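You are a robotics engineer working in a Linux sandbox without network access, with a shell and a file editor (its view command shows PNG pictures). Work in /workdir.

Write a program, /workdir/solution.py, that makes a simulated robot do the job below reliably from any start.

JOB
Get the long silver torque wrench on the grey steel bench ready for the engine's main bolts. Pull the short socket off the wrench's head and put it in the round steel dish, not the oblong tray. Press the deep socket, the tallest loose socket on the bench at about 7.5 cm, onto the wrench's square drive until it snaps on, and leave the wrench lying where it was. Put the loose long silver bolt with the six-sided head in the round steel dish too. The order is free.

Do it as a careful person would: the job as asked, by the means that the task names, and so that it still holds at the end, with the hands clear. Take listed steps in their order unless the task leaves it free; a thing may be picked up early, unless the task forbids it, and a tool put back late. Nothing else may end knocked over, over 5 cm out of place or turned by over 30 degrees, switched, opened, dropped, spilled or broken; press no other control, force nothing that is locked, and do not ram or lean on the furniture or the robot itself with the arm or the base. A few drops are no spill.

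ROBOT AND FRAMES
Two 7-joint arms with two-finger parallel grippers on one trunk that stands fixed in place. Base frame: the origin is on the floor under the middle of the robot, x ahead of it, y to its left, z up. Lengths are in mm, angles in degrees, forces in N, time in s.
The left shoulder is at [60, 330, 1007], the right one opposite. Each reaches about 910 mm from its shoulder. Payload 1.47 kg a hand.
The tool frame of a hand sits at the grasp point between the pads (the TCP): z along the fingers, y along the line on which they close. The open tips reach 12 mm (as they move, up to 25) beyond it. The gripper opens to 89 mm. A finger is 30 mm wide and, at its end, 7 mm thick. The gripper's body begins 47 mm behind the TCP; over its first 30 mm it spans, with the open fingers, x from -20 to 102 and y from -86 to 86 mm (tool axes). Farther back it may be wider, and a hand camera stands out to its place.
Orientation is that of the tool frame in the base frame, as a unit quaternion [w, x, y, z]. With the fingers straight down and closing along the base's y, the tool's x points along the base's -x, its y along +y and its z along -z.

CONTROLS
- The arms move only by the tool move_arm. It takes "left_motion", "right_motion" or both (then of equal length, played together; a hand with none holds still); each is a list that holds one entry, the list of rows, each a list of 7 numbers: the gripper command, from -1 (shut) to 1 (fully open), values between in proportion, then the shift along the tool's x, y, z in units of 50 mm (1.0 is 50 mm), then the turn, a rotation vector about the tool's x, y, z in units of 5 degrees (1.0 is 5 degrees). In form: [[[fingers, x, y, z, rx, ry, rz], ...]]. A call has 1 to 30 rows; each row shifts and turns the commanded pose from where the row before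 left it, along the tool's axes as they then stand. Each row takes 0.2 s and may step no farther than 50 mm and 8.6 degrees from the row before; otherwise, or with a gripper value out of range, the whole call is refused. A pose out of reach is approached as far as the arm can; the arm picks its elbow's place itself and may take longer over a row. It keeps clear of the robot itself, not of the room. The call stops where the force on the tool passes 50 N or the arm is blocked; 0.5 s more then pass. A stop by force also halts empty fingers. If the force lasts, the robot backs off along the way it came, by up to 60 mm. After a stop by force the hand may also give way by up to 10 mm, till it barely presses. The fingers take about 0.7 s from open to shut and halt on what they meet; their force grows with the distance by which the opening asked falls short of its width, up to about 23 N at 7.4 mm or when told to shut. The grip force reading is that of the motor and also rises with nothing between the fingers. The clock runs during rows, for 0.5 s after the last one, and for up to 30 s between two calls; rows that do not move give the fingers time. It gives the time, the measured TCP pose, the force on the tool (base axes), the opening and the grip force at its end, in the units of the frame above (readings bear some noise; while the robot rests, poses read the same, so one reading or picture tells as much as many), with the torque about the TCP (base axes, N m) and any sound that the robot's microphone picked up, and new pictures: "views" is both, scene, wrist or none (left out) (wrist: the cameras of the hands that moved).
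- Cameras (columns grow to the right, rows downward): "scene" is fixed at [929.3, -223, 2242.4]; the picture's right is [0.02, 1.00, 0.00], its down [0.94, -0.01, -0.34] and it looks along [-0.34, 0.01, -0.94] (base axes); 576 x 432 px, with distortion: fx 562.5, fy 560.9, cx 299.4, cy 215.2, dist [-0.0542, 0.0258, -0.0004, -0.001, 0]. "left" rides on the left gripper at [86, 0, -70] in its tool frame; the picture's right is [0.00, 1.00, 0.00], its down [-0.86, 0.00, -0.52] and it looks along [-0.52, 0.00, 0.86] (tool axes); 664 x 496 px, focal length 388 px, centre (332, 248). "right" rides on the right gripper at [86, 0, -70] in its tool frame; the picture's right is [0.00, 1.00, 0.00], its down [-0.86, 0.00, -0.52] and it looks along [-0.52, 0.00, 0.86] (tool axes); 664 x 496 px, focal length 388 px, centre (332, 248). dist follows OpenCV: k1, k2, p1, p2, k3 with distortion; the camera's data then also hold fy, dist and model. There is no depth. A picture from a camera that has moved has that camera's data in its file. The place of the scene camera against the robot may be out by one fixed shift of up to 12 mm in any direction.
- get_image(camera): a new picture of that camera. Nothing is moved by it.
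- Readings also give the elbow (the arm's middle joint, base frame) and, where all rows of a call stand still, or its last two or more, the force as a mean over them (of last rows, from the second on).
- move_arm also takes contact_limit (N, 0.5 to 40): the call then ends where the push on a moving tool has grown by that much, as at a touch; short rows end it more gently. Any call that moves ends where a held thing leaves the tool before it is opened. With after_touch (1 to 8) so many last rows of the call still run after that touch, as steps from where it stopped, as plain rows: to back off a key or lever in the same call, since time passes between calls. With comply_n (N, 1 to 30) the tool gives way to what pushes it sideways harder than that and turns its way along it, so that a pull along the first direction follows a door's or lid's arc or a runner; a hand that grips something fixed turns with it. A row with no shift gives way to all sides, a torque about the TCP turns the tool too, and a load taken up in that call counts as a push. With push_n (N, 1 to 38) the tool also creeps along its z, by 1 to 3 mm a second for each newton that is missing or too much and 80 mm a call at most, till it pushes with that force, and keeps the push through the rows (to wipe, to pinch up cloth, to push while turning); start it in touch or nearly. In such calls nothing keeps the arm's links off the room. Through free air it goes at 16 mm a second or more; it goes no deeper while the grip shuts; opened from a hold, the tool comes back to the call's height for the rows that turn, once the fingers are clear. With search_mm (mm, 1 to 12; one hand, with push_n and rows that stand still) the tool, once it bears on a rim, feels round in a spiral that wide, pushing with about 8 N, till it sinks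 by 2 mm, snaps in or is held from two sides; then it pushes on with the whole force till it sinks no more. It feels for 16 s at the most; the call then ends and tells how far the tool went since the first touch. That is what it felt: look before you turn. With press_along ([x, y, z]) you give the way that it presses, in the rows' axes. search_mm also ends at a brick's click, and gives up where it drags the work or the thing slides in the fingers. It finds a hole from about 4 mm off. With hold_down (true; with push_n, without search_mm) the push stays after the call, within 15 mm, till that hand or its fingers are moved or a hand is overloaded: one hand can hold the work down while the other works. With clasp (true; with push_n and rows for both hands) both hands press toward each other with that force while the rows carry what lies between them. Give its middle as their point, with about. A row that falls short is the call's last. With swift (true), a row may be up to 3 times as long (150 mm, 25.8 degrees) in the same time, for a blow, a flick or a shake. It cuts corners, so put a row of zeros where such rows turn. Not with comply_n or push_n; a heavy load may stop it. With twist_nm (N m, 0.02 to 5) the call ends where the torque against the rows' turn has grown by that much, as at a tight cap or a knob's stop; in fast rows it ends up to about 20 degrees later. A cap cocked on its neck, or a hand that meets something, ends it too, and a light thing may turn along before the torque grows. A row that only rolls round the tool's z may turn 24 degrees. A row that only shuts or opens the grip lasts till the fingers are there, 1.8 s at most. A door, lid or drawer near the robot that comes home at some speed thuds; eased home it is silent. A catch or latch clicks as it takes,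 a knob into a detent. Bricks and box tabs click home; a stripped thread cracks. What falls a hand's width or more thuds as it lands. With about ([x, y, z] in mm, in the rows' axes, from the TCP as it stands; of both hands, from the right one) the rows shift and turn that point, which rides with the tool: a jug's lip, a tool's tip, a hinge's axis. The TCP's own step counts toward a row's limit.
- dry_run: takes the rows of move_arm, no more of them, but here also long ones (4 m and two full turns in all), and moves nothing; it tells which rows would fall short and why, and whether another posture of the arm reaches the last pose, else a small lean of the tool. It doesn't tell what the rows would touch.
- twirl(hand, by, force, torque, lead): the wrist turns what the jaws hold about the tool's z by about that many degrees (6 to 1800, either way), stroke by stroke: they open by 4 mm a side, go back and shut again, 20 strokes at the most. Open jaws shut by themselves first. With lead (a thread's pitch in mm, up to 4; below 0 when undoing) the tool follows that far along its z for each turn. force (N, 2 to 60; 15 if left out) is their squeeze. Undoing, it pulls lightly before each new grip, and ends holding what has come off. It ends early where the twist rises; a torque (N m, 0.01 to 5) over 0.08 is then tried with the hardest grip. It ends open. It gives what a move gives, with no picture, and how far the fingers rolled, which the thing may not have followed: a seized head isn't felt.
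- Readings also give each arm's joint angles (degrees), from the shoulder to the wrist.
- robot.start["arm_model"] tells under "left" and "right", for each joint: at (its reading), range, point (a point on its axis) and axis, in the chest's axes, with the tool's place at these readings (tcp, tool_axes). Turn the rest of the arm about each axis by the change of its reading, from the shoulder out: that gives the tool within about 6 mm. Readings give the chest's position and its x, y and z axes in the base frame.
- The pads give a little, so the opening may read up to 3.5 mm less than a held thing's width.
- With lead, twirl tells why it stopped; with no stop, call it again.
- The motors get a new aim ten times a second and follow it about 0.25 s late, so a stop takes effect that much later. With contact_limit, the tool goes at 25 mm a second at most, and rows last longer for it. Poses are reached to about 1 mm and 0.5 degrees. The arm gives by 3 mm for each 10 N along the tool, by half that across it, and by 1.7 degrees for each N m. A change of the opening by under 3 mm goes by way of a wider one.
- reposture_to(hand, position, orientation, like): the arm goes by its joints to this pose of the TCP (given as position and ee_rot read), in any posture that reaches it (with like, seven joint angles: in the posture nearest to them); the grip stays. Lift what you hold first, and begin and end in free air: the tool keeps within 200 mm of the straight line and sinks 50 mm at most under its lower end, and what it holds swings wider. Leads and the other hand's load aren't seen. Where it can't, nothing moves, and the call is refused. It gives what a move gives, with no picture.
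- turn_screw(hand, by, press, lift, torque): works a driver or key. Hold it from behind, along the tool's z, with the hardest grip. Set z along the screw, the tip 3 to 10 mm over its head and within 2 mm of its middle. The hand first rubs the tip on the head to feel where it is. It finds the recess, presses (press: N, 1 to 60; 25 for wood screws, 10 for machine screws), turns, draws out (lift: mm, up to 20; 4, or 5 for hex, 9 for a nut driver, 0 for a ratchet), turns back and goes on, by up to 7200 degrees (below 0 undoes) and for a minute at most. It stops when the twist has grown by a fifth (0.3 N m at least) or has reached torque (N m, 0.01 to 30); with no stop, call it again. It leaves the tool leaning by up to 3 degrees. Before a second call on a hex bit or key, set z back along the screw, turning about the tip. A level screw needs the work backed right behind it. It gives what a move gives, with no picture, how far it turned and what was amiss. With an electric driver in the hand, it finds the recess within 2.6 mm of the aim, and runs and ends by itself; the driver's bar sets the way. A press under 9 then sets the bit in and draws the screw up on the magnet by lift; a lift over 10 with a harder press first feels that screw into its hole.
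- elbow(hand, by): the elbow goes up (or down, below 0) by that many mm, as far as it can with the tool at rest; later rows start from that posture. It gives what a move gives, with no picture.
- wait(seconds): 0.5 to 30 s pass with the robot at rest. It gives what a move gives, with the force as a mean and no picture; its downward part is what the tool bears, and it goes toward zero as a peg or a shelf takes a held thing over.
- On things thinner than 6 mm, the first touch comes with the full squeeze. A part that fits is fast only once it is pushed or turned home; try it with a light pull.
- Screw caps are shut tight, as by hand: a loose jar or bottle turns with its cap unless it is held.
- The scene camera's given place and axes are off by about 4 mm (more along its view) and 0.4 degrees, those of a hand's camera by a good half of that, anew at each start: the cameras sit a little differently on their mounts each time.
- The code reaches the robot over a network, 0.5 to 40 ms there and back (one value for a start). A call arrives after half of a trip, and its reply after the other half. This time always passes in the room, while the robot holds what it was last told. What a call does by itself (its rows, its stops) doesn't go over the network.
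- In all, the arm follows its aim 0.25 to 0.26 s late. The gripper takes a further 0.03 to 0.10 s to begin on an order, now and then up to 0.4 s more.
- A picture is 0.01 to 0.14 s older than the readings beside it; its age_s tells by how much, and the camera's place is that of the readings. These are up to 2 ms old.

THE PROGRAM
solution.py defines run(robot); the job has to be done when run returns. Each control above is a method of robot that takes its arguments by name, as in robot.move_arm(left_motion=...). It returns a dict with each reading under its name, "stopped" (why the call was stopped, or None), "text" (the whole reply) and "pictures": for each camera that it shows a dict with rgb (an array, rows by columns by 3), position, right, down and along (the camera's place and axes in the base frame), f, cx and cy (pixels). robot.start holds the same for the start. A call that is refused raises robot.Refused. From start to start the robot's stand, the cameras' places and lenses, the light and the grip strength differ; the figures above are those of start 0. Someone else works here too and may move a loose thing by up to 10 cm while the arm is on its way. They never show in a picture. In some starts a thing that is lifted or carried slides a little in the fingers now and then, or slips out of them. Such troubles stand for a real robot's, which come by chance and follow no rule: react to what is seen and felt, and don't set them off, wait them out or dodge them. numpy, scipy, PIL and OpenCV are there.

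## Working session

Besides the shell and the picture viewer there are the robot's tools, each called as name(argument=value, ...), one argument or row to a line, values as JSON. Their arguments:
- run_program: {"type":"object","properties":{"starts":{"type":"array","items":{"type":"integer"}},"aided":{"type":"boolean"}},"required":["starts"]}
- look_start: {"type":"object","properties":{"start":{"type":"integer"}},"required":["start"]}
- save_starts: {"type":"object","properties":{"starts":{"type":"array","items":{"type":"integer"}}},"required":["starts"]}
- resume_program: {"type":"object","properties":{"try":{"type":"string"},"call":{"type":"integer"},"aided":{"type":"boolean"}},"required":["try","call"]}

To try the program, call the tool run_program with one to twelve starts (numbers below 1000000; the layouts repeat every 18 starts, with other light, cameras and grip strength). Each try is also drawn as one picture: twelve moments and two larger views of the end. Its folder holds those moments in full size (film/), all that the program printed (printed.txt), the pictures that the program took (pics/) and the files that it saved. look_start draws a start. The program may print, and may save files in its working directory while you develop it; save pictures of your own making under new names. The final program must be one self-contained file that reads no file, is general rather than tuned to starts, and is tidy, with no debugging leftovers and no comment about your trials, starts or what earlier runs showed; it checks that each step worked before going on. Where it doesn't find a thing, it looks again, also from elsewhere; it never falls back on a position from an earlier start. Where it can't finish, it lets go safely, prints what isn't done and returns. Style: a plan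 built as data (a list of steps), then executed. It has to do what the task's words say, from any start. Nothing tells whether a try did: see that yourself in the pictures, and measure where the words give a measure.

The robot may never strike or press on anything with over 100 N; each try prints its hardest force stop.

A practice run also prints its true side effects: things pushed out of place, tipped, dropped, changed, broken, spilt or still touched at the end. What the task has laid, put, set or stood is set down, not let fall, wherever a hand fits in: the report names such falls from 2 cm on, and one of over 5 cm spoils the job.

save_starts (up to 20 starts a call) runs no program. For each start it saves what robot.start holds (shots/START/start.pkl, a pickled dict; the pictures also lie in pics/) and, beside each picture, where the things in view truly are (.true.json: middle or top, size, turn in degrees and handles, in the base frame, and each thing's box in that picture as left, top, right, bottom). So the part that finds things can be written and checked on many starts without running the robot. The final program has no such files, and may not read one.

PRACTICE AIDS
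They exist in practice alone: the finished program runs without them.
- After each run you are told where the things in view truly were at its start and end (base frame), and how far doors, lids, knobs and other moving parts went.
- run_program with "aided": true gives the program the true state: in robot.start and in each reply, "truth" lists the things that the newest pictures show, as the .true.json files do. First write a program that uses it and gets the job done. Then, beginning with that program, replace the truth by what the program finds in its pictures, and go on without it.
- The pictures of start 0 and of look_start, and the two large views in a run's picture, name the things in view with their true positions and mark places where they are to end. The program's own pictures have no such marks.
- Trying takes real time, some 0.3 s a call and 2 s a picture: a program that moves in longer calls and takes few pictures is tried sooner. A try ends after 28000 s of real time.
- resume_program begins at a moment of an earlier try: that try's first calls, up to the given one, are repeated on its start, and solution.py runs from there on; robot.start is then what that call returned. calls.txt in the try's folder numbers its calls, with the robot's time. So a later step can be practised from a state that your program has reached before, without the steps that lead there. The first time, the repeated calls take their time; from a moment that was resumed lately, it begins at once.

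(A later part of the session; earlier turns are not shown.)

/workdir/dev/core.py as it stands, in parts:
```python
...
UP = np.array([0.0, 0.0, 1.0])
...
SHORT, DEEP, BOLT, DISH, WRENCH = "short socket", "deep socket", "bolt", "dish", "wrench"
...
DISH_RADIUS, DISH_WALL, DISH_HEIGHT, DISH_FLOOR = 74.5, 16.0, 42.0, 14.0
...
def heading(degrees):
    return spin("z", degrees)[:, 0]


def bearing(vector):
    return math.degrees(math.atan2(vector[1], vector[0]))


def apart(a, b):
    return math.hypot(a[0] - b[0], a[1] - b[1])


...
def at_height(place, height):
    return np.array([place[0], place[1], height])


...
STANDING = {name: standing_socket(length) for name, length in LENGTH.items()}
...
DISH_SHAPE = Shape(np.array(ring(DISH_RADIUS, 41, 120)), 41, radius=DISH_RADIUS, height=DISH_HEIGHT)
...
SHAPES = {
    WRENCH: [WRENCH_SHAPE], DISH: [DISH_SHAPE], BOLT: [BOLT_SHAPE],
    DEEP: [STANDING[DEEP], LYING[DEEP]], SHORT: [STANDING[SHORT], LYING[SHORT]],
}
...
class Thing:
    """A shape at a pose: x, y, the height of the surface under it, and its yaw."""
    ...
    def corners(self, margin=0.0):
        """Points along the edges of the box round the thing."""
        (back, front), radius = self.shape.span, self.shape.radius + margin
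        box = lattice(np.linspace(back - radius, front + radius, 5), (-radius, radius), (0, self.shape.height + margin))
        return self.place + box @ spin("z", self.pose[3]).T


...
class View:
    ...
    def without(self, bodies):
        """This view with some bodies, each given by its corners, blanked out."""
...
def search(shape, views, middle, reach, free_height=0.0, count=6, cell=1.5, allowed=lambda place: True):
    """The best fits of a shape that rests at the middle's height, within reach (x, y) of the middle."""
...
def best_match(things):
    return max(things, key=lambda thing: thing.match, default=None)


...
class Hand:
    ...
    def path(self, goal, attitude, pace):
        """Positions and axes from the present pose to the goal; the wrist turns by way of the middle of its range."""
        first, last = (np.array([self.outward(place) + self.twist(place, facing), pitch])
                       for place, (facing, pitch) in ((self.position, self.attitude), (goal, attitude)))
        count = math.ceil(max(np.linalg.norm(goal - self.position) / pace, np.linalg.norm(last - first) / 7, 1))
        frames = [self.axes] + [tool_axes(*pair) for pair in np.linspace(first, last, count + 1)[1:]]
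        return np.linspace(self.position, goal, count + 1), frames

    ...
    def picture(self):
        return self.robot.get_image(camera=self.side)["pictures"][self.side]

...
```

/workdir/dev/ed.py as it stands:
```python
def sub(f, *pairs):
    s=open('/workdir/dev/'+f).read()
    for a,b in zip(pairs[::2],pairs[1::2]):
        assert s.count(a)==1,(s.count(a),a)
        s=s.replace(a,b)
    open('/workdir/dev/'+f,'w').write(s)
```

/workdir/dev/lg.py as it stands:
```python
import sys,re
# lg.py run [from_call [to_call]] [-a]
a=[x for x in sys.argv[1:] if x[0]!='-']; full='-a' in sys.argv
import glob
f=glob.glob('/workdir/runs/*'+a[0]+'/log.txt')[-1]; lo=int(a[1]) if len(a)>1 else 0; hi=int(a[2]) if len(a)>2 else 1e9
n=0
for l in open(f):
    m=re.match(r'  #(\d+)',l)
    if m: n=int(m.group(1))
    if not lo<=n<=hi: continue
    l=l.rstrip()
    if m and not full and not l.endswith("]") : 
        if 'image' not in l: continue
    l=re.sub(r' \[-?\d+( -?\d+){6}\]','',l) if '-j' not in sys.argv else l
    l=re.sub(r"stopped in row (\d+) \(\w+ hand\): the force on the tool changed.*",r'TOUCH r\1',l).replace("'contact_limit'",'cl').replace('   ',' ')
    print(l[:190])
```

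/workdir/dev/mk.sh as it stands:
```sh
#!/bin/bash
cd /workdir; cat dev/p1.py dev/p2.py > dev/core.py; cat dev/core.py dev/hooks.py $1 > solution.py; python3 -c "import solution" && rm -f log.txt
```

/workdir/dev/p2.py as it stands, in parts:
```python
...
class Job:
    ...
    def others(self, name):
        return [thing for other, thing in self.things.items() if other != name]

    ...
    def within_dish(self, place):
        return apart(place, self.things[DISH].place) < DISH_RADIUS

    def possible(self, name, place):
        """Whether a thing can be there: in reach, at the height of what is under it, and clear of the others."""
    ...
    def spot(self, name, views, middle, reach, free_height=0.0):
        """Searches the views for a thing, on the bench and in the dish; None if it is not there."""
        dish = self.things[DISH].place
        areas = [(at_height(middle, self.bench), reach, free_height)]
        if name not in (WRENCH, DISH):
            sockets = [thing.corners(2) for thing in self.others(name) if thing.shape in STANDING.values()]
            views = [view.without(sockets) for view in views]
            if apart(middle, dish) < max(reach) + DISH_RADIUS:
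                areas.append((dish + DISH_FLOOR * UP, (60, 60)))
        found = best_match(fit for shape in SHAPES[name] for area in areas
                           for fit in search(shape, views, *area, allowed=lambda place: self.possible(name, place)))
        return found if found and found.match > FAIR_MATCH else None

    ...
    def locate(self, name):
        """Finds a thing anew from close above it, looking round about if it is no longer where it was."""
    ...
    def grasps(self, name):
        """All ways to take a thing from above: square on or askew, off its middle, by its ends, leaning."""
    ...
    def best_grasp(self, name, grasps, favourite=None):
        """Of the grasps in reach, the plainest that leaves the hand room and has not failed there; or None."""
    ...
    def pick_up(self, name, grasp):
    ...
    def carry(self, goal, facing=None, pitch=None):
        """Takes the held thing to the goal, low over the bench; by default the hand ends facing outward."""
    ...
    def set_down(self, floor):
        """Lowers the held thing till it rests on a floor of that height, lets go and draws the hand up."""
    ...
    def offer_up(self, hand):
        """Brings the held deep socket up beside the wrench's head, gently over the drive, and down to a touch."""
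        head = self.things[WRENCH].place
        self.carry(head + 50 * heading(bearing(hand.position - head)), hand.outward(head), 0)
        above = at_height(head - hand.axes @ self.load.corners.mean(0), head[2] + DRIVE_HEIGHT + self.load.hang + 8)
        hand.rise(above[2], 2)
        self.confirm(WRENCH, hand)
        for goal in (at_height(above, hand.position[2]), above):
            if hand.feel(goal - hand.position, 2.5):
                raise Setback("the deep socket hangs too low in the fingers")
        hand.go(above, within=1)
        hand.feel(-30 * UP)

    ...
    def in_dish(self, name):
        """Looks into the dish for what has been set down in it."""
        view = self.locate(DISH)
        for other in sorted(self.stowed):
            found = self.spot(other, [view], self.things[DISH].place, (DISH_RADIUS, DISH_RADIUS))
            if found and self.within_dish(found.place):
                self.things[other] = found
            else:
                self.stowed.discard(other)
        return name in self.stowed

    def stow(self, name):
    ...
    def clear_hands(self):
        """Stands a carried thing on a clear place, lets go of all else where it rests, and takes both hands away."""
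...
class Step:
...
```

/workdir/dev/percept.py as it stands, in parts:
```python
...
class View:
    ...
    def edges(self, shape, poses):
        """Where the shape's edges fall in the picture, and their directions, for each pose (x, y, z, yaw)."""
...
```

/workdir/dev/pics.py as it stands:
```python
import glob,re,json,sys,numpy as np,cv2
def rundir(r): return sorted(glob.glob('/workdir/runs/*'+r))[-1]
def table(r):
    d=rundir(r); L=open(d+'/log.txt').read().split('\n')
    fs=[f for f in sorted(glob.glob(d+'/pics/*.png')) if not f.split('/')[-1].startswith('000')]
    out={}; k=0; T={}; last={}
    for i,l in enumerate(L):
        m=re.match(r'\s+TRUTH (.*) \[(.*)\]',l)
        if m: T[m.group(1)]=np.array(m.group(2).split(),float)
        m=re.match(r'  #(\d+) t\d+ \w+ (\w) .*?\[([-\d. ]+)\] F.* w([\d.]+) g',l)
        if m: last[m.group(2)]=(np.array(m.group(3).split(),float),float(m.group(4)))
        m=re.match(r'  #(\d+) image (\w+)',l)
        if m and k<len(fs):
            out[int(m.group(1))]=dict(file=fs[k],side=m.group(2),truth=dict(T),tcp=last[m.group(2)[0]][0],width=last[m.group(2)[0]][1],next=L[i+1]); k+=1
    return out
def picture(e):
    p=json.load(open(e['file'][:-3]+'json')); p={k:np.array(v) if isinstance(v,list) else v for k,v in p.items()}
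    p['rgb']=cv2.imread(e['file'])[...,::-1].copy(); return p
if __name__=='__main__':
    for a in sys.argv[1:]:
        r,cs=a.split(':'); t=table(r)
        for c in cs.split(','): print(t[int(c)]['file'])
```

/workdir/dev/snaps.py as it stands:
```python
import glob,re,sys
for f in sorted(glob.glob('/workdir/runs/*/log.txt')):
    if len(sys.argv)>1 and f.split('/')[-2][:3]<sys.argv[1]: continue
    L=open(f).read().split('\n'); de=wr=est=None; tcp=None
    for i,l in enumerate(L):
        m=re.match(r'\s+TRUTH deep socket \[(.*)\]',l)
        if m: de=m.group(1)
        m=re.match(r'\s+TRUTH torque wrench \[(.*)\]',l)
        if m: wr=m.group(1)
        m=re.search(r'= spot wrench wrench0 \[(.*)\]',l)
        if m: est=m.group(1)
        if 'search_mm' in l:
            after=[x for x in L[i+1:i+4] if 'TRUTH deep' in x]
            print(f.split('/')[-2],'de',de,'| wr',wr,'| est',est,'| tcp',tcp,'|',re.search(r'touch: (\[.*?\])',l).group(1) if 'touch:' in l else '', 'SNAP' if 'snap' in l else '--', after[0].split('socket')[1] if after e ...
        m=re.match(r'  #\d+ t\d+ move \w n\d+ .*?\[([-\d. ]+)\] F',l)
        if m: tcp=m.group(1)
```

```bash
cd /workdir/dev && python3 - <<'E'
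from ed import sub
sub('p2.py',
'''        dish = self.things[DISH].place
        areas = [(at_height(middle, self.bench), reach, free_height)]
        if name not in (WRENCH, DISH):
            sockets = [thing.corners(2) for thing in self.others(name) if thing.shape in STANDING.values()]
            views = [view.without(sockets) for view in views]
            if apart(middle, dish) < max(reach) + DISH_RADIUS:
                areas.append((dish + DISH_FLOOR * UP, (60, 60)))
        found = best_match(fit for shape in SHAPES[name] for area in areas
                           for fit in search(shape, views, *area, allowed=lambda place: self.possible(name, place)))
''',
'''        dish, areas = self.things[DISH].place, []
        if name not in (WRENCH, DISH):
            sockets = [thing.corners(2) for thing in self.others(name) if thing.shape in STANDING.values()]
            views = [view.without(sockets) for view in views]
            if apart(middle, dish) < max(reach) + DISH_RADIUS:
                areas.append((views, dish + DISH_FLOOR * UP, (60, 60)))
            views = [view.without([dish + 1.03 * DISH_SHAPE.edges[:, :3]]) for view in views]
        areas.append((views, at_height(middle, self.bench), reach, free_height))
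        found = best_match(fit for shape in SHAPES[name] for area in areas
                           for fit in search(shape, *area, allowed=lambda place: self.possible(name, place)))
''',
'''        """Looks into the dish for what has been set down in it."""
        view = self.locate(DISH)
        for other in sorted(self.stowed):
            found = self.spot(other, [view], self.things[DISH].place, (DISH_RADIUS, DISH_RADIUS))
            if found and self.within_dish(found.place):
                self.things[other] = found
            else:
                self.stowed.discard(other)
        return name in self.stowed
''',
'''        """Looks where the dish is, and whether a thing that has been set down in it is still there."""
        self.locate(DISH)
        if name in self.stowed:
            self.locate(name)
        return name in self.stowed and self.within_dish(self.things[name].place)
''')
E
cd .. && dev/mk.sh; python3 dev/lg.py 017_start20 56 90 | grep -v "fit \|best\|image"; cat dev/x_lay.py
```

```text
 = spot deep socket deep socket0 [570.2 -230.4 800.2 0.0] 0.69
> pick_up deep socket right [15 0] w25 a47 room 28
  #57 t122 move r n7  [568.8 -230.7 915.0] F[-0.2 0.3 0.3] w47.2 g0
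  #58 t123 move r n3  [569.7 -229.5 913.8] F[-0.2 0.1 0.0] w46.9 g0
> confirm deep socket
  #60 t126 move r n15 {cl: 4.0} [568.6 -231.2 855.1] F[0.4 -0.2 1.1] w46.9 g0
  #61 t127 move r n1  [568.6 -230.7 855.5] F[-0.0 0.3 0.1] w24.4 g28
  TRUTH deep socket [570 -230 838 -90 0]
> offer_up
> carry
  #62 t129 move r n10  [612.8 -194.3 937.9] F[-0.7 0.8 -1.9] w0.2 g21 ['stopped in row 9 (right hand): the held thing left the tool; the commanded pose is now the measured one']
  TRUTH deep socket [566 -220 838 -94 3]
! carry: the thing in the right hand slipped out
! offer_up: the thing in the right hand slipped out
! press_on: the thing in the right hand slipped out
> clear_hands
  #63 t130 move r n3  [612.8 -194.8 971.2] F[-0.6 0.3 0.6] w0.2 g21
  TRUTH deep socket [568 -221 837 -94 0]
  #64 t132 repo r n0  [459.4 -420.8 1097.1] F[-0.9 0.8 -0.1] w0.2 g21
 = bench 800.1999999999999
> inspect_drive
> locate wrench
  #65 t135 move r n11  [632.9 -156.7 962.9] F[0.3 0.1 -0.0] w88.7 g0
 = spot wrench wrench0 [664.9 -149.4 800.2 269.1] 0.76
  #67 t138 move r n4  [627.2 -215.8 967.6] F[0.1 -0.1 0.4] w88.7 g0
 = on drive None None
> press_on
> locate deep socket
  #69 t139 move r n4  [574.3 -203.4 967.0] F[-0.3 0.0 0.1] w88.7 g0
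 = spot deep socket deep socket0 [567.5 -220.7 800.2 0.0] 0.53
  #71 t142 move r n4  [532.9 -228.3 965.4] F[-0.4 0.1 -0.2] w88.7 g0
 = spot deep socket deep socket0 [568.1 -221.2 800.2 0.0] 0.68
> pick_up deep socket right [15 0] w25 a47 room 37
  #73 t145 move r n7  [566.8 -221.2 911.8] F[0.1 -0.2 -0.1] w47.2 g0
  #74 t146 move r n3  [567.7 -222.2 913.8] F[0.2 0.0 -0.2] w47.2 g0
> confirm deep socket
  #76 t150 move r n15 {cl: 4.0} [566.1 -220.0 855.3] F[-0.4 -0.2 0.3] w47.2 g0
  #77 t151 move r n1  [566.0 -220.4 856.3] F[-0.1 -0.4 0.1] w24.7 g28
  TRUTH deep socket [567 -220 838 -94 1]
> offer_up
> carry
  #78 t153 move r n10  [625.7 -179.8 897.9] F[0.0 0.4 -1.1] w24.7 g28
  TRUTH deep socket [627 -180 879 -92 1]
  #79 t154 move r n3  [625.6 -178.9 901.6] F[0.0 -0.0 -1.3] w24.7 g28
  TRUTH deep socket [627 -179 883 -92 1]
> confirm wrench
  #81 t157 move r n12 {cl: 2.5} [663.1 -150.3 901.5] F[-0.1 1.0 -1.5] w24.7 g28
  TRUTH deep socket [664 -150 883 -92 1]
  #82 t158 move r n1 {cl: 2.5} [662.9 -150.4 901.8] F[0.1 -0.1 -2.0] w24.7 g28
  #83 t159 move r n3  [662.9 -150.4 901.8] F[-0.1 0.0 -1.1] w24.7 g27
  #84 t161 move r n8 {cl: 4.0} [664.2 -149.6 882.0] F[-1.5 0.1 -0.8] w24.7 g28 ["TOUCH r8
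  TRUTH deep socket [665 -149 863 -92 0]
  #85 t165 move r n6 {'push_n': 25.0, 'search_mm': 5} [663.9 -149.6 880.8] F[-1.0 -0.9 8.0] w24.5 g28 ['the right tool went since the first touch: [0.3, 0.0, -1.1]', 'heard: snap', 'stopped 
  TRUTH deep socket [665 -149 862 -92 0]
  #86 t166 move r n4  [663.5 -149.6 880.9] F[0.4 0.8 -5.7] w24.5 g28
  TRUTH torque wrench [663 -302 818 -90 0]
  #87 t167 move r n2  [663.8 -149.6 880.8] F[-1.8 -0.4 -1.8] w24.5 g28
  TRUTH torque wrench [664 -302 818 -90 0]
 = holds_fast True
  #88 t168 move r n1  [663.9 -149.6 881.1] F[-0.5 0.0 -0.3] w39.9 g0
  #89 t170 move r n6  [663.3 -148.4 940.1] F[0.1 0.0 -0.5] w39.9 g0
> inspect_drive
> locate wrench
  #90 t171 move r n3  [664.3 -148.7 949.8] F[-0.4 0.1 0.3] w39.9 g0

# dev: lay the deep socket down first, and take pictures of it
def _lay(job):
    hand = job.right
    job.locate(DEEP); job.pick_up(hand, DEEP)
    place = np.array([600., 0., job.bench]); o = hand.outward(place) + (-50 if job.things[WRENCH].pose[1] < -170 else 0)
    job.carry(place, (o, 0))
    hand.go(hand.position + 10 * UP, (o, 76))
    job.load = Load(hand, DEEP, 22)
    job.set_down(job.bench)
    hand.rise(job.bench + 160)
    hand.go(hand.position + [0, 0, 10], (o, 31))
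    job.things[DEEP].pose[:2] = place[:2] + [35, 25]
_done = []
def _laid(job): return bool(_done)
def _do_lay(job): _done.append(1); _lay(job)
PLAN = [PLAN[0], Step('lay', _laid, _do_lay), Step('stand', lambda job: job.locate(DEEP) is None or job.things[DEEP].shape is STANDING[DEEP], lambda job: job.stand_up())]
TRIES = 4
```

```bash
cd /workdir/dev && python3 - <<'E'
from ed import sub
sub('p2.py','head + 50 * heading(bearing(hand.position - head))','head + 60 * heading(bearing(hand.position - head))')
E
cat > x_lay.py <<'E'

# dev: lay the deep socket down first
def _lay(job):
    hand = job.right
    job.locate(DEEP); job.pick_up(DEEP, job.best_grasp(DEEP, job.grasps(DEEP), hand))
    h = job.things[WRENCH].pose[1]
    place, o = ((np.array([590., -60., job.bench]), -25) if h < -170 else (np.array([570., -20., job.bench]), 75) if h < -120 else (np.array([600., 60., job.bench]), 35))
    job.carry(place, o)
    job.carry(place, o, 76)
    job.set_down(job.bench)
    job.things[DEEP].pose[:2] = place[:2] + 20 * heading(o)[:2]
    job.clear_hands()
_done = []
def _laid(job): return bool(_done)
def _do_lay(job): _done.append(1); _lay(job)
PLAN = PLAN[:2] + [Step('lay', _laid, _do_lay)] + PLAN[2:]
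E
cd .. && dev/mk.sh dev/x_lay.py
```

```text
(no output)
```

run_program(
  starts=[18,2,22],
  aided=true,
)

```text
start 18: the program ran to its end; ended at 339 s after 168 calls; force stops 0; side effects: none; picture: runs/018_start18/film.png
truly, at the start (base frame, mm): torque wrench middle [660.0, -353.0, 818.0], turned -90.0 degrees; spare main bolt middle [569.0, 262.0, 808.0], turned 0.0 degrees; steel parts dish middle [559.0, -415.0, 821.0], turned -90.0 degrees; deep socket middle [570.0, -280.0, 837.0], turned -90.0 degrees; socket middle [660.0, -200.0, 845.0], turned -90.0 degrees
truly, at the end (base frame, mm): torque wrench middle [663.0, -355.0, 818.0], turned -91.0 degrees; spare main bolt middle [554.0, -459.0, 822.0], turned 167.0 degrees; steel parts dish middle [571.0, -454.0, 821.0], turned -87.0 degrees; socket middle [605.0, -462.0, 834.0], turned -129.0 degrees; deep socket middle [665.0, -202.0, 862.0], turned 41.0 degrees; torque setting grip middle [661.0, -592.0, 815.0], turned to 200.2 degrees (shut 0.0, open 300.0)
truly, parts that move: torque setting grip turns from 0 (shut) to 300 (open) degrees: 200 at the start, 200 to 200.2 on the way, 200.2 at the end; fastener drawer slides from 0 (shut) to 360 (open) mm: 0 at the start, 0 to 0 on the way, 0 at the end; gasket drawer slides from 0 (shut) to 360 (open) mm: 0 at the start, 0 to 0 on the way, 0 at the end
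All done.

start 2: the program ran to its end; ended at 343 s after 174 calls; force stops 0; side effects: none; picture: runs/018_start2/film.png
truly, at the start (base frame, mm): torque wrench middle [660.0, -303.0, 818.0], turned -90.0 degrees; spare main bolt middle [569.0, 312.0, 808.0], turned 0.0 degrees; steel parts dish middle [559.0, -365.0, 821.0], turned -90.0 degrees; deep socket middle [570.0, -230.0, 837.0], turned -90.0 degrees; socket middle [660.0, -150.0, 845.0], turned -90.0 degrees; torque setting grip middle [660.0, -541.0, 815.0], turned to 200.0 degrees (shut 0.0, open 300.0)
truly, at the end (base frame, mm): torque wrench middle [663.0, -302.0, 818.0], turned -90.0 degrees; spare main bolt middle [555.0, -464.0, 822.0], turned 166.0 degrees; steel parts dish middle [572.0, -453.0, 821.0], turned -94.0 degrees; socket middle [604.0, -460.0, 834.0], turned -128.0 degrees; torque setting grip middle [662.0, -539.0, 815.0], turned to 200.2 degrees (shut 0.0, open 300.0); deep socket middle [664.0, -149.0, 862.0], turned 51.0 degrees
truly, parts that move: torque setting grip turns from 0 (shut) to 300 (open) degrees: 200 at the start, 200 to 200.3 on the way, 200.2 at the end; fastener drawer slides from 0 (shut) to 360 (open) mm: 0 at the start, 0 to 0 on the way, 0 at the end; gasket drawer slides from 0 (shut) to 360 (open) mm: 0 at the start, 0 to 0 on the way, 0 at the end
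All done.

start 22: the program ran to its end; ended at 349 s after 179 calls; force stops 0; side effects: none; picture: runs/018_start22/film.png
truly, at the start (base frame, mm): torque wrench middle [660.0, -253.0, 818.0], turned -90.0 degrees; spare main bolt middle [569.0, 362.0, 808.0], turned 0.0 degrees; steel parts dish middle [559.0, -315.0, 821.0], turned -90.0 degrees; deep socket middle [570.0, -180.0, 837.0], turned -90.0 degrees; socket middle [660.0, -100.0, 845.0], turned -90.0 degrees
truly, at the end (base frame, mm): torque wrench middle [665.0, -249.0, 818.0], turned -90.0 degrees; spare main bolt middle [545.0, -324.0, 822.0], turned -179.0 degrees; steel parts dish middle [559.0, -315.0, 821.0], turned -90.0 degrees; socket middle [595.0, -314.0, 834.0], turned -117.0 degrees; torque setting grip middle [663.0, -487.0, 815.0], turned to 200.2 degrees (shut 0.0, open 300.0)
truly, parts that move: torque setting grip turns from 0 (shut) to 300 (open) degrees: 200 at the start, 200 to 200.2 on the way, 200.2 at the end; fastener drawer slides from 0 (shut) to 360 (open) mm: 0 at the start, 0 to 0 on the way, 0 at the end; gasket drawer slides from 0 (shut) to 360 (open) mm: 0 at the start, 0 to 0 on the way, 0 at the end; ratchet reverse lever turns from -25 (shut) to 25 (open) degrees: -25 at the start, -25 to -25 on the way, -25 at the end
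All done.
```

```bash
cd /workdir && for r in 018_start18 018_start2; do grep -B2 "TRUTH steel" runs/$r/log.txt | cut -c1-130 | tail -n +4; done; for r in 018_start18 018_start2 018_start22; do echo == $r; grep -E "^> (pick_up|stand_up|offer)|^!|spot deep|TRUTH deep" runs/$r/log.txt | awk '/TRUTH/{l=$0;next}{if(l)print l;l="";print}' | cut -c1-110; done; python3 dev/snaps.py 018
```

```text
--
  #24 t66 move r n1  [658.2 -328.8 917.7] F[-0.1 -0.2 0.3] w0.0 g22 [-8 28 10 88 -5 65 94] 
  #25 t70 move r n14 {'contact_limit': 4.0} [658.6 -329.0 864.5] F[-0.5 0.0 0.2] w0.0 g23 [-7 31 9 92 -5 57 94] 
      TRUTH steel parts dish [571 -454 821 -87 0]
--
  #23 t64 move r n1  [658.5 -279.3 916.4] F[0.1 0.0 0.1] w0.1 g16 [-2 28 9 88 -5 65 98] 
  #24 t67 move r n14 {'contact_limit': 4.0} [659.8 -279.7 862.8] F[-0.1 1.2 0.2] w0.1 g16 [-2 32 8 92 -5 58 99] 
      TRUTH steel parts dish [572 -453 821 -94 0]
== 018_start18
      TRUTH deep socket [570 -280 837 -90 0]
   = spot deep socket deep socket0 [569.8 -279.4 800.3 0.0] 0.61
   = spot deep socket deep socket0 [569.8 -279.6 800.2 0.0] 0.76
> pick_up deep socket right [0 0] w25 a47 room 29
      TRUTH deep socket [589 -70 813 -106 90]
   = spot deep socket deep socket1 [588.9 -69.6 800.2 343.5] 0.73
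> stand_up
   = free_spot deep socket [570.   70.  800.2]
> pick_up deep socket right [434 0] w75 a89 room 27
      TRUTH deep socket [569 73 813 90 90]
   = spot deep socket deep socket1 [569.1 73.5 800.2 180.0] 0.82
> stand_up
   = free_spot deep socket [570.   70.  800.2]
> pick_up deep socket left [360 -8] w25 a45 room 65
      TRUTH deep socket [585 63 837 59 0]
   = spot deep socket deep socket0 [584.3 63.8 800.2 0.0] 0.75
> pick_up deep socket right [30 0] w25 a47 room 56
      TRUTH deep socket [585 63 838 59 0]
> offer_up
      TRUTH deep socket [665 -202 862 41 0]
> pick_up short socket right [30 0] w25 a47 room 82
> pick_up bolt right [451 35] w10 a32 room 99
== 018_start2
      TRUTH deep socket [570 -230 837 -90 0]
   = spot deep socket deep socket0 [570.5 -229.8 801.2 0.0] 0.74
   = spot deep socket deep socket0 [570.8 -229.8 800.0 0.0] 0.70
> pick_up deep socket right [15 0] w25 a47 room 26
      TRUTH deep socket [563 6 813 -30 90]
   = spot deep socket deep socket1 [563.8 5.1 800.0 60.2] 0.73
> stand_up
   = free_spot deep socket [570.  70. 800.]
> pick_up deep socket left [330 0] w75 a89 room 34
      TRUTH deep socket [569 69 813 90 90]
   = spot deep socket deep socket1 [569.9 68.5 800.0 179.6] 0.80
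> stand_up
   = free_spot deep socket [570.  70. 800.]
> pick_up deep socket left [360 -8] w25 a45 room 29
      TRUTH deep socket [585 63 837 64 0]
   = spot deep socket deep socket0 [585.4 62.6 800.0 0.0] 0.77
> pick_up deep socket right [30 0] w25 a47 room 25
      TRUTH deep socket [585 62 838 64 1]
> offer_up
      TRUTH deep socket [664 -149 862 51 0]
> pick_up short socket right [30 0] w25 a47 room 61
> pick_up bolt right [451 35] w10 a32 room 99
== 018_start22
      TRUTH deep socket [570 -180 837 -90 0]
   = spot deep socket deep socket0 [569.8 -180.4 800.4 0.0] 0.68
   = spot deep socket deep socket0 [569.1 -180.3 800.0 0.0] 0.66
> pick_up deep socket right [15 0] w25 a47 room 25
      TRUTH deep socket [603 70 813 -67 89]
   = spot deep socket deep socket1 [601.7 69.8 800.0 383.3] 0.64
> stand_up
   = free_spot deep socket [580. -50. 800.]
> pick_up deep socket right [403 0] w25 a60 room 9
      TRUTH deep socket [579 -50 813 80 89]
   = spot deep socket deep socket1 [578.8 -50.1 800.0 170.2] 0.76
> stand_up
   = free_spot deep socket [580. -50. 800.]
> pick_up deep socket left [350 -8] w25 a45 room 41
      TRUTH deep socket [593 -60 837 37 0]
   = spot deep socket deep socket0 [592.5 -60.7 800.0 0.0] 0.74
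> pick_up deep socket right [30 0] w25 a47 room 25
      TRUTH deep socket [592 -60 838 37 0]
> offer_up
      TRUTH deep socket [666 -96 862 28 0]
> pick_up short socket right [30 0] w25 a47 room 49
> pick_up bolt left [450 0] w10 a32 room 99
> pick_up bolt right [331 0] w10 a32 room 27
018_start18 de 666 -199 874 41 0 | wr 664 -353 818 -91 0 | est 663.7 -201.1 800.2 269.1 | tcp 664.3 -199.5 892.6 | [-1.7, -2.7, -12.4] SNAP  [664 -202 862 41 0]
018_start2 de 665 -149 863 51 1 | wr 663 -302 818 -90 0 | est 664.7 -148.2 800.0 268.8 | tcp 665.4 -149.1 881.6 | [-0.8, 0.4, -1.1] SNAP  [664 -149 862 51 0]
018_start22 de 665 -97 874 28 0 | wr 665 -250 818 -90 0 | est 666.7 -97.9 800.0 268.4 | tcp 664.5 -97.5 891.8 | [1.3, 1.3, -12.4] SNAP  [666 -96 862 28 0]
```

```bash
cd /workdir && dev/mk.sh && cat > /tmp/t.py <<'E'
import sys,glob; sys.path.insert(0,'/workdir/dev')
import pics,cv2,numpy as np,views
from core import *
ims=[]
for d in sorted(glob.glob('/workdir/runs/01[78]*')):
    run=d.split('/')[-1]; T=pics.table(run)
    c=next(c for c in T if T[c]['side']=='left' and 'best short' in T[c]['next'])
    v=views.view(run,c,T); t=T[c]['truth']['deep socket']; s=T[c]['truth']['socket']
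    v=v.without([Thing(STANDING[SHORT],np.r_[s[:2],824.5,0]).corners(2)])
    f=sorted([x for sh in SHAPES[DEEP] for x in search(sh,[v],np.r_[t[:2],800.2],(110,110))],key=lambda t:-t.match)
    o=next(x for x in f if apart(x.place,f[0].place)>14)
    print(run,c,np.round(f[0].pose[:2]-t[:2],1),'%.2f / %.2f'%(f[0].match,o.match),np.round(o.pose))
    ims.append(pics.picture(T[c])['rgb'][...,::-1])
cv2.imwrite('/tmp/o.png',np.hstack(ims[:2]))
E
python3 /tmp/t.py
```

```text
017_start17 31 [-1.1 -0.6] 0.64 / 0.27 [ 660. -231.  800.   94.]
017_start18 30 [-1.4 -0.9] 0.66 / 0.31 [ 663. -308.  800.  272.]
017_start20 31 [-0.9  0.6] 0.64 / 0.35 [ 662. -183.  800.   86.]
017_start21 31 [-1.4 -0.2] 0.59 / 0.31 [ 662. -308.  800.  272.]
017_start22 30 [-1.5  0. ] 0.50 / 0.38 [ 664. -208.  800.  272.]
017_start23 31 [-0.9 -2.1] 0.62 / 0.37 [ 660. -230.  800.   92.]
017_start24 30 [-1.  -0.6] 0.57 / 0.38 [ 661. -282.  800.   94.]
017_start25 31 [-1.2 -1.1] 0.68 / 0.44 [ 582. -260.  800.  161.]
018_start18 31 [-1.6 -0.6] 0.72 / 0.36 [ 661. -213.  800.   96.]
018_start2 30 [-0.8  0. ] 0.82 / 0.37 [ 666. -162.  800.   85.]
018_start22 30 [-1.1  0. ] 0.49 / 0.36 [ 664. -208.  800.  272.]
```

View /tmp/o.png

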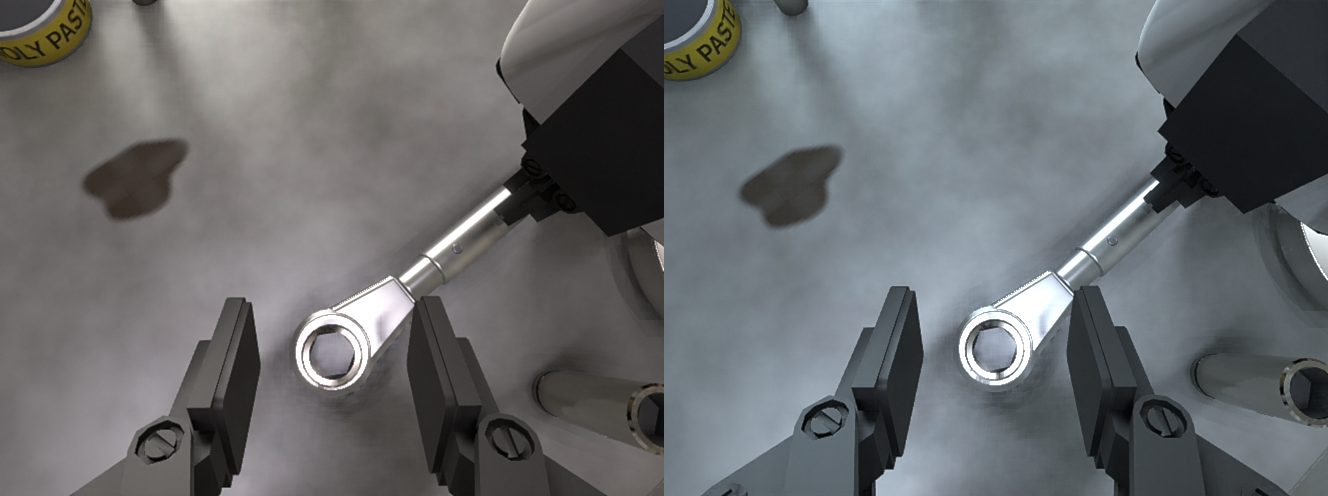

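run_program(
  starts=[26,27,28,29,30,31,32,33,34,35,36,37],
  aided=true,
)

```text
start 26: the program ran to its end; ended at 343 s after 175 calls; force stops 0; side effects: none; picture: runs/019_start26/film.png
truly, at the start (base frame, mm): torque wrench middle [660.0, -303.0, 818.0], turned -90.0 degrees; spare main bolt middle [569.0, 312.0, 808.0], turned 0.0 degrees; steel parts dish middle [559.0, -365.0, 821.0], turned -90.0 degrees; deep socket middle [570.0, -230.0, 837.0], turned -90.0 degrees; socket middle [660.0, -150.0, 845.0], turned -90.0 degrees
truly, at the end (base frame, mm): torque wrench middle [669.0, -303.0, 818.0], turned -91.0 degrees; spare main bolt middle [542.0, -371.0, 822.0], turned 178.0 degrees; steel parts dish middle [559.0, -365.0, 821.0], turned -90.0 degrees; socket middle [592.0, -367.0, 834.0], turned -105.0 degrees; torque setting grip middle [663.0, -540.0, 815.0], turned to 200.2 degrees (shut 0.0, open 300.0); deep socket middle [672.0, -150.0, 862.0], turned -89.0 degrees
truly, parts that move: torque setting grip turns from 0 (shut) to 300 (open) degrees: 200 at the start, 200 to 200.4 on the way, 200.2 at the end; fastener drawer slides from 0 (shut) to 360 (open) mm: 0 at the start, 0 to 0 on the way, 0 at the end; gasket drawer slides from 0 (shut) to 360 (open) mm: 0 at the start, 0 to 0 on the way, 0 at the end
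Setback in 'pull the short socket off the wrench': the thing in the left hand slipped out
Setback in 'press the deep socket onto the drive': the thing in the right hand slipped out
Setback in 'put the bolt in the dish': the thing in the right hand slipped out
All done.

start 27: the program ran to its end; ended at 250 s after 131 calls; force stops 0; side effects: none; picture: runs/019_start27/film.png
truly, at the start (base frame, mm): torque wrench middle [660.0, -253.0, 818.0], turned -90.0 degrees; spare main bolt middle [569.0, 362.0, 808.0], turned 0.0 degrees; steel parts dish middle [559.0, -315.0, 821.0], turned -90.0 degrees; deep socket middle [570.0, -180.0, 837.0], turned -90.0 degrees; socket middle [660.0, -100.0, 845.0], turned -90.0 degrees
truly, at the end (base frame, mm): torque wrench middle [664.0, -251.0, 818.0], turned -90.0 degrees; spare main bolt middle [544.0, -322.0, 822.0], turned -179.0 degrees; steel parts dish middle [559.0, -315.0, 821.0], turned -90.0 degrees; socket middle [596.0, -314.0, 834.0], turned -111.0 degrees; torque setting grip middle [662.0, -489.0, 815.0], turned to 200.1 degrees (shut 0.0, open 300.0); deep socket middle [665.0, -98.0, 862.0], turned -84.0 degrees
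truly, parts that move: torque setting grip turns from 0 (shut) to 300 (open) degrees: 200 at the start, 200 to 200.2 on the way, 200.1 at the end; fastener drawer slides from 0 (shut) to 360 (open) mm: 0 at the start, 0 to 0 on the way, 0 at the end; gasket drawer slides from 0 (shut) to 360 (open) mm: 0 at the start, 0 to 0 on the way, 0 at the end; ratchet reverse lever turns from -25 (shut) to 25 (open) degrees: -25 at the start, -25 to -25 on the way, -25 at the end
All done.

start 28: the program ran to its end; ended at 315 s after 167 calls; force stops 0; side effects: none; picture: runs/019_start28/film.png
truly, at the start (base frame, mm): torque wrench middle [660.0, -303.0, 818.0], turned -90.0 degrees; spare main bolt middle [569.0, 312.0, 808.0], turned 0.0 degrees; steel parts dish middle [559.0, -365.0, 821.0], turned -90.0 degrees; socket middle [660.0, -150.0, 845.0], turned -90.0 degrees; deep socket middle [570.0, -230.0, 837.0], turned -90.0 degrees
truly, at the end (base frame, mm): torque wrench middle [663.0, -301.0, 818.0], turned -90.0 degrees; spare main bolt middle [544.0, -379.0, 822.0], turned 176.0 degrees; steel parts dish middle [559.0, -365.0, 821.0], turned -90.0 degrees; socket middle [596.0, -368.0, 834.0], turned -118.0 degrees; torque setting grip middle [662.0, -539.0, 815.0], turned to 200.2 degrees (shut 0.0, open 300.0); deep socket middle [664.0, -148.0, 862.0], turned -162.0 degrees
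truly, parts that move: torque setting grip turns from 0 (shut) to 300 (open) degrees: 200 at the start, 200 to 200.3 on the way, 200.2 at the end; fastener drawer slides from 0 (shut) to 360 (open) mm: 0 at the start, 0 to 0 on the way, 0 at the end; gasket drawer slides from 0 (shut) to 360 (open) mm: 0 at the start, 0 to 0 on the way, 0 at the end
Setback in 'press the deep socket onto the drive': the thing in the right hand slipped out
Setback in 'press the deep socket onto the drive': the thing in the right hand slipped out
All done.

start 29: the program ran to its end; ended at 818 s after 513 calls; force stops 0; side effects: none; picture: runs/019_start29/film.png
truly, at the start (base frame, mm): torque wrench middle [660.0, -253.0, 818.0], turned -90.0 degrees; spare main bolt middle [569.0, 362.0, 808.0], turned 0.0 degrees; steel parts dish middle [559.0, -315.0, 821.0], turned -90.0 degrees; deep socket middle [570.0, -180.0, 837.0], turned -90.0 degrees; socket middle [660.0, -100.0, 845.0], turned -90.0 degrees; torque setting grip middle [660.0, -491.0, 815.0], turned to 200.0 degrees (shut 0.0, open 300.0)
truly, at the end (base frame, mm): torque wrench middle [663.0, -252.0, 818.0], turned -90.0 degrees; spare main bolt middle [577.0, -324.0, 822.0], turned -179.0 degrees; steel parts dish middle [559.0, -315.0, 821.0], turned -90.0 degrees; torque setting grip middle [661.0, -490.0, 815.0], turned to 200.2 degrees (shut 0.0, open 300.0); socket middle [556.0, -146.0, 812.0], turned 102.0 degrees; deep socket middle [663.0, -99.0, 862.0], turned -84.0 degrees
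truly, parts that move: torque setting grip turns from 0 (shut) to 300 (open) degrees: 200 at the start, 200 to 200.3 on the way, 200.2 at the end; fastener drawer slides from 0 (shut) to 360 (open) mm: 0 at the start, 0 to 0 on the way, 0 at the end; gasket drawer slides from 0 (shut) to 360 (open) mm: 0 at the start, 0 to 0 on the way, 0 at the end; ratchet reverse lever turns from -25 (shut) to 25 (open) degrees: -25 at the start, -25 to -25 on the way, -25 at the end
Setback in 'pull the short socket off the wrench': the short socket slipped out
Setback in clearing the hands: the thing in the left hand slipped out
Setback in 'put the short socket in the dish': the thing in the right hand slipped out
Setback in 'put the short socket in the dish': the short socket is not where it was
Setback in 'put the short socket in the dish': the short socket is not where it was
Setback in 'put the short socket in the dish': the short socket is not where it was
Setback in 'put the short socket in the dish': the short socket is not where it was
Setback in 'put the short socket in the dish': the short socket is not where it was
Setback in 'put the short socket in the dish': the short socket is not where it was
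Setback in 'see that the short socket is still in the dish': the short socket is not where it was
Setback in 'see that the short socket is still in the dish': the short socket is not where it was
Setback in 'see that the short socket is still in the dish': the short socket is not where it was
Setback in 'see that the short socket is still in the dish': the short socket is not where it was
Setback in 'see that the short socket is still in the dish': the short socket is not where it was
Setback in 'see that the short socket is still in the dish': the short socket is not where it was
Not done: put the short socket in the dish; see that the short socket is still in the dish

start 30: the program ran to its end; ended at 238 s after 122 calls; force stops 0; side effects: none; picture: runs/019_start30/film.png
truly, at the start (base frame, mm): torque wrench middle [660.0, -303.0, 818.0], turned -90.0 degrees; spare main bolt middle [569.0, 312.0, 808.0], turned 0.0 degrees; steel parts dish middle [559.0, -365.0, 821.0], turned -90.0 degrees; deep socket middle [570.0, -230.0, 837.0], turned -90.0 degrees; socket middle [660.0, -150.0, 845.0], turned -90.0 degrees
truly, at the end (base frame, mm): torque wrench middle [665.0, -302.0, 818.0], turned -91.0 degrees; spare main bolt middle [543.0, -350.0, 822.0], turned -6.0 degrees; steel parts dish middle [559.0, -365.0, 821.0], turned -90.0 degrees; socket middle [593.0, -367.0, 834.0], turned -118.0 degrees; torque setting grip middle [662.0, -540.0, 815.0], turned to 200.2 degrees (shut 0.0, open 300.0); deep socket middle [667.0, -149.0, 862.0], turned -89.0 degrees
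truly, parts that move: torque setting grip turns from 0 (shut) to 300 (open) degrees: 200 at the start, 200 to 200.3 on the way, 200.2 at the end; fastener drawer slides from 0 (shut) to 360 (open) mm: 0 at the start, 0 to 0 on the way, 0 at the end; gasket drawer slides from 0 (shut) to 360 (open) mm: 0 at the start, 0 to 0 on the way, 0 at the end; ratchet reverse lever turns from -25 (shut) to 25 (open) degrees: -25 at the start, -25 to -25 on the way, -25 at the end
All done.

start 31: the program ran to its end; ended at 420 s after 229 calls; force stops 0; side effects: none; picture: runs/019_start31/film.png
truly, at the start (base frame, mm): torque wrench middle [660.0, -303.0, 818.0], turned -90.0 degrees; spare main bolt middle [569.0, 312.0, 808.0], turned 0.0 degrees; steel parts dish middle [559.0, -365.0, 821.0], turned -90.0 degrees; deep socket middle [570.0, -230.0, 837.0], turned -90.0 degrees; socket middle [660.0, -150.0, 845.0], turned -90.0 degrees
truly, at the end (base frame, mm): torque wrench middle [663.0, -303.0, 818.0], turned -91.0 degrees; spare main bolt middle [546.0, -377.0, 822.0], turned -178.0 degrees; steel parts dish middle [559.0, -365.0, 821.0], turned -90.0 degrees; socket middle [601.0, -354.0, 834.0], turned -63.0 degrees; torque setting grip middle [661.0, -540.0, 815.0], turned to 200.2 degrees (shut 0.0, open 300.0); deep socket middle [665.0, -150.0, 862.0], turned -89.0 degrees
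truly, parts that move: torque setting grip turns from 0 (shut) to 300 (open) degrees: 200 at the start, 200 to 200.3 on the way, 200.2 at the end; fastener drawer slides from 0 (shut) to 360 (open) mm: 0 at the start, 0 to 0 on the way, 0 at the end; gasket drawer slides from 0 (shut) to 360 (open) mm: 0 at the start, 0 to 0 on the way, 0 at the end
Setback in 'put the short socket in the dish': the thing in the right hand slipped out
Setback in 'put the short socket in the dish': the dish is not seen under the hand
Setback in 'put the short socket in the dish': the thing in the right hand slipped out
Setback in 'put the short socket in the dish': the thing in the right hand slipped out
Setback in 'put the short socket in the dish': the thing in the right hand slipped out
Setback in 'put the short socket in the dish': the thing in the right hand slipped out
Setback in 'put the bolt in the dish': the thing in the right hand slipped out
Setback in 'put the bolt in the dish': the thing in the right hand slipped out
All done.

start 32: the program ran to its end; ended at 340 s after 187 calls; force stops 0; side effects: none; picture: runs/019_start32/film.png
truly, at the start (base frame, mm): torque wrench middle [660.0, -303.0, 818.0], turned -90.0 degrees; spare main bolt middle [569.0, 312.0, 808.0], turned 0.0 degrees; steel parts dish middle [559.0, -365.0, 821.0], turned -90.0 degrees; deep socket middle [570.0, -230.0, 837.0], turned -90.0 degrees; torque setting grip middle [660.0, -541.0, 815.0], turned to 200.0 degrees (shut 0.0, open 300.0); socket middle [660.0, -150.0, 845.0], turned -90.0 degrees
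truly, at the end (base frame, mm): torque wrench middle [665.0, -301.0, 818.0], turned -90.0 degrees; spare main bolt middle [544.0, -379.0, 822.0], turned 175.0 degrees; steel parts dish middle [559.0, -365.0, 821.0], turned -90.0 degrees; socket middle [592.0, -367.0, 834.0], turned -118.0 degrees; torque setting grip middle [663.0, -539.0, 815.0], turned to 200.2 degrees (shut 0.0, open 300.0); deep socket middle [666.0, -148.0, 862.0], turned -89.0 degrees
truly, parts that move: torque setting grip turns from 0 (shut) to 300 (open) degrees: 200 at the start, 200 to 200.3 on the way, 200.2 at the end; fastener drawer slides from 0 (shut) to 360 (open) mm: 0 at the start, 0 to 0 on the way, 0 at the end; gasket drawer slides from 0 (shut) to 360 (open) mm: 0 at the start, 0 to 0 on the way, 0 at the end
Setback in 'put the short socket in the dish': the short socket is not where it was
All done.

start 33: the program ran to its end; ended at 238 s after 123 calls; force stops 0; side effects: none; picture: runs/019_start33/film.png
truly, at the start (base frame, mm): torque wrench middle [660.0, -303.0, 818.0], turned -90.0 degrees; spare main bolt middle [569.0, 312.0, 808.0], turned 0.0 degrees; steel parts dish middle [559.0, -365.0, 821.0], turned -90.0 degrees; deep socket middle [570.0, -230.0, 837.0], turned -90.0 degrees; socket middle [660.0, -150.0, 845.0], turned -90.0 degrees; torque setting grip middle [660.0, -541.0, 815.0], turned to 200.0 degrees (shut 0.0, open 300.0)
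truly, at the end (base frame, mm): torque wrench middle [665.0, -301.0, 818.0], turned -91.0 degrees; spare main bolt middle [543.0, -378.0, 822.0], turned 175.0 degrees; steel parts dish middle [559.0, -365.0, 821.0], turned -90.0 degrees; socket middle [593.0, -368.0, 834.0], turned -119.0 degrees; torque setting grip middle [663.0, -539.0, 815.0], turned to 200.2 degrees (shut 0.0, open 300.0); deep socket middle [666.0, -148.0, 862.0], turned -88.0 degrees
truly, parts that move: torque setting grip turns from 0 (shut) to 300 (open) degrees: 200 at the start, 200 to 200.3 on the way, 200.2 at the end; fastener drawer slides from 0 (shut) to 360 (open) mm: 0 at the start, 0 to 0 on the way, 0 at the end; gasket drawer slides from 0 (shut) to 360 (open) mm: 0 at the start, 0 to 0 on the way, 0 at the end
All done.

start 34: the program ran to its end; ended at 234 s after 121 calls; force stops 0; side effects: none; picture: runs/019_start34/film.png
truly, at the start (base frame, mm): torque wrench middle [660.0, -303.0, 818.0], turned -90.0 degrees; spare main bolt middle [569.0, 312.0, 808.0], turned 0.0 degrees; steel parts dish middle [559.0, -365.0, 821.0], turned -90.0 degrees; deep socket middle [570.0, -230.0, 837.0], turned -90.0 degrees; socket middle [660.0, -150.0, 845.0], turned -90.0 degrees
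truly, at the end (base frame, mm): torque wrench middle [664.0, -300.0, 818.0], turned -90.0 degrees; spare main bolt middle [542.0, -379.0, 822.0], turned 176.0 degrees; steel parts dish middle [559.0, -365.0, 821.0], turned -90.0 degrees; socket middle [594.0, -367.0, 834.0], turned -116.0 degrees; torque setting grip middle [663.0, -538.0, 815.0], turned to 200.2 degrees (shut 0.0, open 300.0); deep socket middle [665.0, -147.0, 862.0], turned -89.0 degrees
truly, parts that move: torque setting grip turns from 0 (shut) to 300 (open) degrees: 200 at the start, 200 to 200.3 on the way, 200.2 at the end; fastener drawer slides from 0 (shut) to 360 (open) mm: 0 at the start, 0 to 0 on the way, 0 at the end; gasket drawer slides from 0 (shut) to 360 (open) mm: 0 at the start, 0 to 0 on the way, 0 at the end
All done.

start 35: the program ran to its end; ended at 311 s after 173 calls; force stops 0; side effects: none; picture: runs/019_start35/film.png
truly, at the start (base frame, mm): torque wrench middle [660.0, -303.0, 818.0], turned -90.0 degrees; spare main bolt middle [569.0, 312.0, 808.0], turned 0.0 degrees; steel parts dish middle [559.0, -365.0, 821.0], turned -90.0 degrees; deep socket middle [570.0, -230.0, 837.0], turned -90.0 degrees; socket middle [660.0, -150.0, 845.0], turned -90.0 degrees
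truly, at the end (base frame, mm): torque wrench middle [663.0, -303.0, 818.0], turned -91.0 degrees; spare main bolt middle [547.0, -377.0, 822.0], turned -159.0 degrees; steel parts dish middle [559.0, -365.0, 821.0], turned -90.0 degrees; socket middle [599.0, -359.0, 826.0], turned 1.0 degrees; torque setting grip middle [661.0, -541.0, 815.0], turned to 200.2 degrees (shut 0.0, open 300.0); deep socket middle [665.0, -150.0, 862.0], turned -91.0 degrees
truly, parts that move: torque setting grip turns from 0 (shut) to 300 (open) degrees: 200 at the start, 200 to 200.3 on the way, 200.2 at the end; fastener drawer slides from 0 (shut) to 360 (open) mm: 0 at the start, 0 to 0 on the way, 0 at the end; gasket drawer slides from 0 (shut) to 360 (open) mm: 0 at the start, 0 to 0 on the way, 0 at the end
Setback in 'press the deep socket onto the drive': the thing in the right hand slipped out
Setback in 'put the short socket in the dish': the thing in the right hand slipped out
Setback in 'put the short socket in the dish': the dish is not seen under the hand
Setback in clearing the hands: the thing in the right hand slipped out
Setback in 'put the bolt in the dish': the thing in the right hand slipped out
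All done.

start 36: the program ran to its end; ended at 284 s after 147 calls; force stops 0; side effects: none; picture: runs/019_start36/film.png
truly, at the start (base frame, mm): torque wrench middle [660.0, -353.0, 818.0], turned -90.0 degrees; spare main bolt middle [569.0, 262.0, 808.0], turned 0.0 degrees; steel parts dish middle [559.0, -415.0, 821.0], turned -90.0 degrees; deep socket middle [570.0, -280.0, 837.0], turned -90.0 degrees; socket middle [660.0, -200.0, 845.0], turned -90.0 degrees; torque setting grip middle [660.0, -591.0, 815.0], turned to 200.0 degrees (shut 0.0, open 300.0)
truly, at the end (base frame, mm): torque wrench middle [664.0, -353.0, 818.0], turned -91.0 degrees; spare main bolt middle [545.0, -406.0, 822.0], turned -14.0 degrees; steel parts dish middle [559.0, -415.0, 821.0], turned -90.0 degrees; socket middle [591.0, -421.0, 834.0], turned -124.0 degrees; deep socket middle [666.0, -200.0, 862.0], turned -79.0 degrees; torque setting grip middle [661.0, -591.0, 815.0], turned to 200.2 degrees (shut 0.0, open 300.0)
truly, parts that move: torque setting grip turns from 0 (shut) to 300 (open) degrees: 200 at the start, 200 to 200.3 on the way, 200.2 at the end; fastener drawer slides from 0 (shut) to 360 (open) mm: 0 at the start, 0 to 0 on the way, 0 at the end; gasket drawer slides from 0 (shut) to 360 (open) mm: 0 at the start, 0 to 0 on the way, 0 at the end
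Setback in 'put the bolt in the dish': the thing in the right hand slipped out
Setback in 'put the bolt in the dish': the thing in the right hand slipped out
All done.

start 37: the program ran to its end; ended at 1075 s after 654 calls; force stops 0; side effects: none; picture: runs/019_start37/film.png
truly, at the start (base frame, mm): torque wrench middle [660.0, -253.0, 818.0], turned -90.0 degrees; spare main bolt middle [569.0, 362.0, 808.0], turned 0.0 degrees; steel parts dish middle [559.0, -315.0, 821.0], turned -90.0 degrees; deep socket middle [570.0, -180.0, 837.0], turned -90.0 degrees; socket middle [660.0, -100.0, 845.0], turned -90.0 degrees
truly, at the end (base frame, mm): torque wrench middle [667.0, -251.0, 818.0], turned -91.0 degrees; spare main bolt middle [590.0, -336.0, 822.0], turned 178.0 degrees; steel parts dish middle [575.0, -341.0, 821.0], turned -90.0 degrees; torque setting grip middle [663.0, -489.0, 815.0], turned to 200.0 degrees (shut 0.0, open 300.0); socket middle [594.0, -188.0, 812.0], turned -175.0 degrees
truly, parts that move: torque setting grip turns from 0 (shut) to 300 (open) degrees: 200 at the start, 200 to 200.2 on the way, 200 at the end; fastener drawer slides from 0 (shut) to 360 (open) mm: 0 at the start, 0 to 0 on the way, 0 at the end; gasket drawer slides from 0 (shut) to 360 (open) mm: 0 at the start, 0 to 0 on the way, 0 at the end; ratchet reverse lever turns from -25 (shut) to 25 (open) degrees: -25 at the start, -25 to -25 on the way, -25 at the end
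Setback in 'press the deep socket onto the drive': the deep socket hangs too low in the fingers
Setback in 'press the deep socket onto the drive': the deep socket did not snap on
Setback in clearing the hands: the thing in the right hand slipped out
Setback in 'press the deep socket onto the drive': the deep socket slipped out
Setback in clearing the hands: the thing in the right hand slipped out
Setback in 'put the short socket in the dish': the thing in the right hand slipped out
Setback in 'put the short socket in the dish': the thing in the right hand slipped out
Setback in 'put the short socket in the dish': the thing in the right hand slipped out
Setback in 'put the short socket in the dish': the thing in the right hand slipped out
Setback in 'put the short socket in the dish': the short socket is not where it was
Setback in 'put the short socket in the dish': the short socket is not where it was
Setback in 'put the short socket in the dish': the short socket is not where it was
Setback in 'put the short socket in the dish': the short socket is not where it was
Setback in 'put the short socket in the dish': the short socket is not where it was
Setback in 'put the short socket in the dish': the short socket is not where it was
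Setback in 'put the bolt in the dish': the thing in the right hand slipped out
Setback in 'see that the short socket is still in the dish': the short socket is not where it was
Setback in 'see that the short socket is still in the dish': the short socket is not where it was
Setback in 'see that the short socket is still in the dish': the short socket is not where it was
Setback in 'see that the short socket is still in the dish': the short socket is not where it was
Setback in 'see that the short socket is still in the dish': the short socket is not where it was
Setback in 'see that the short socket is still in the dish': the short socket is not where it was
Not done: put the short socket in the dish; see that the short socket is still in the dish
```

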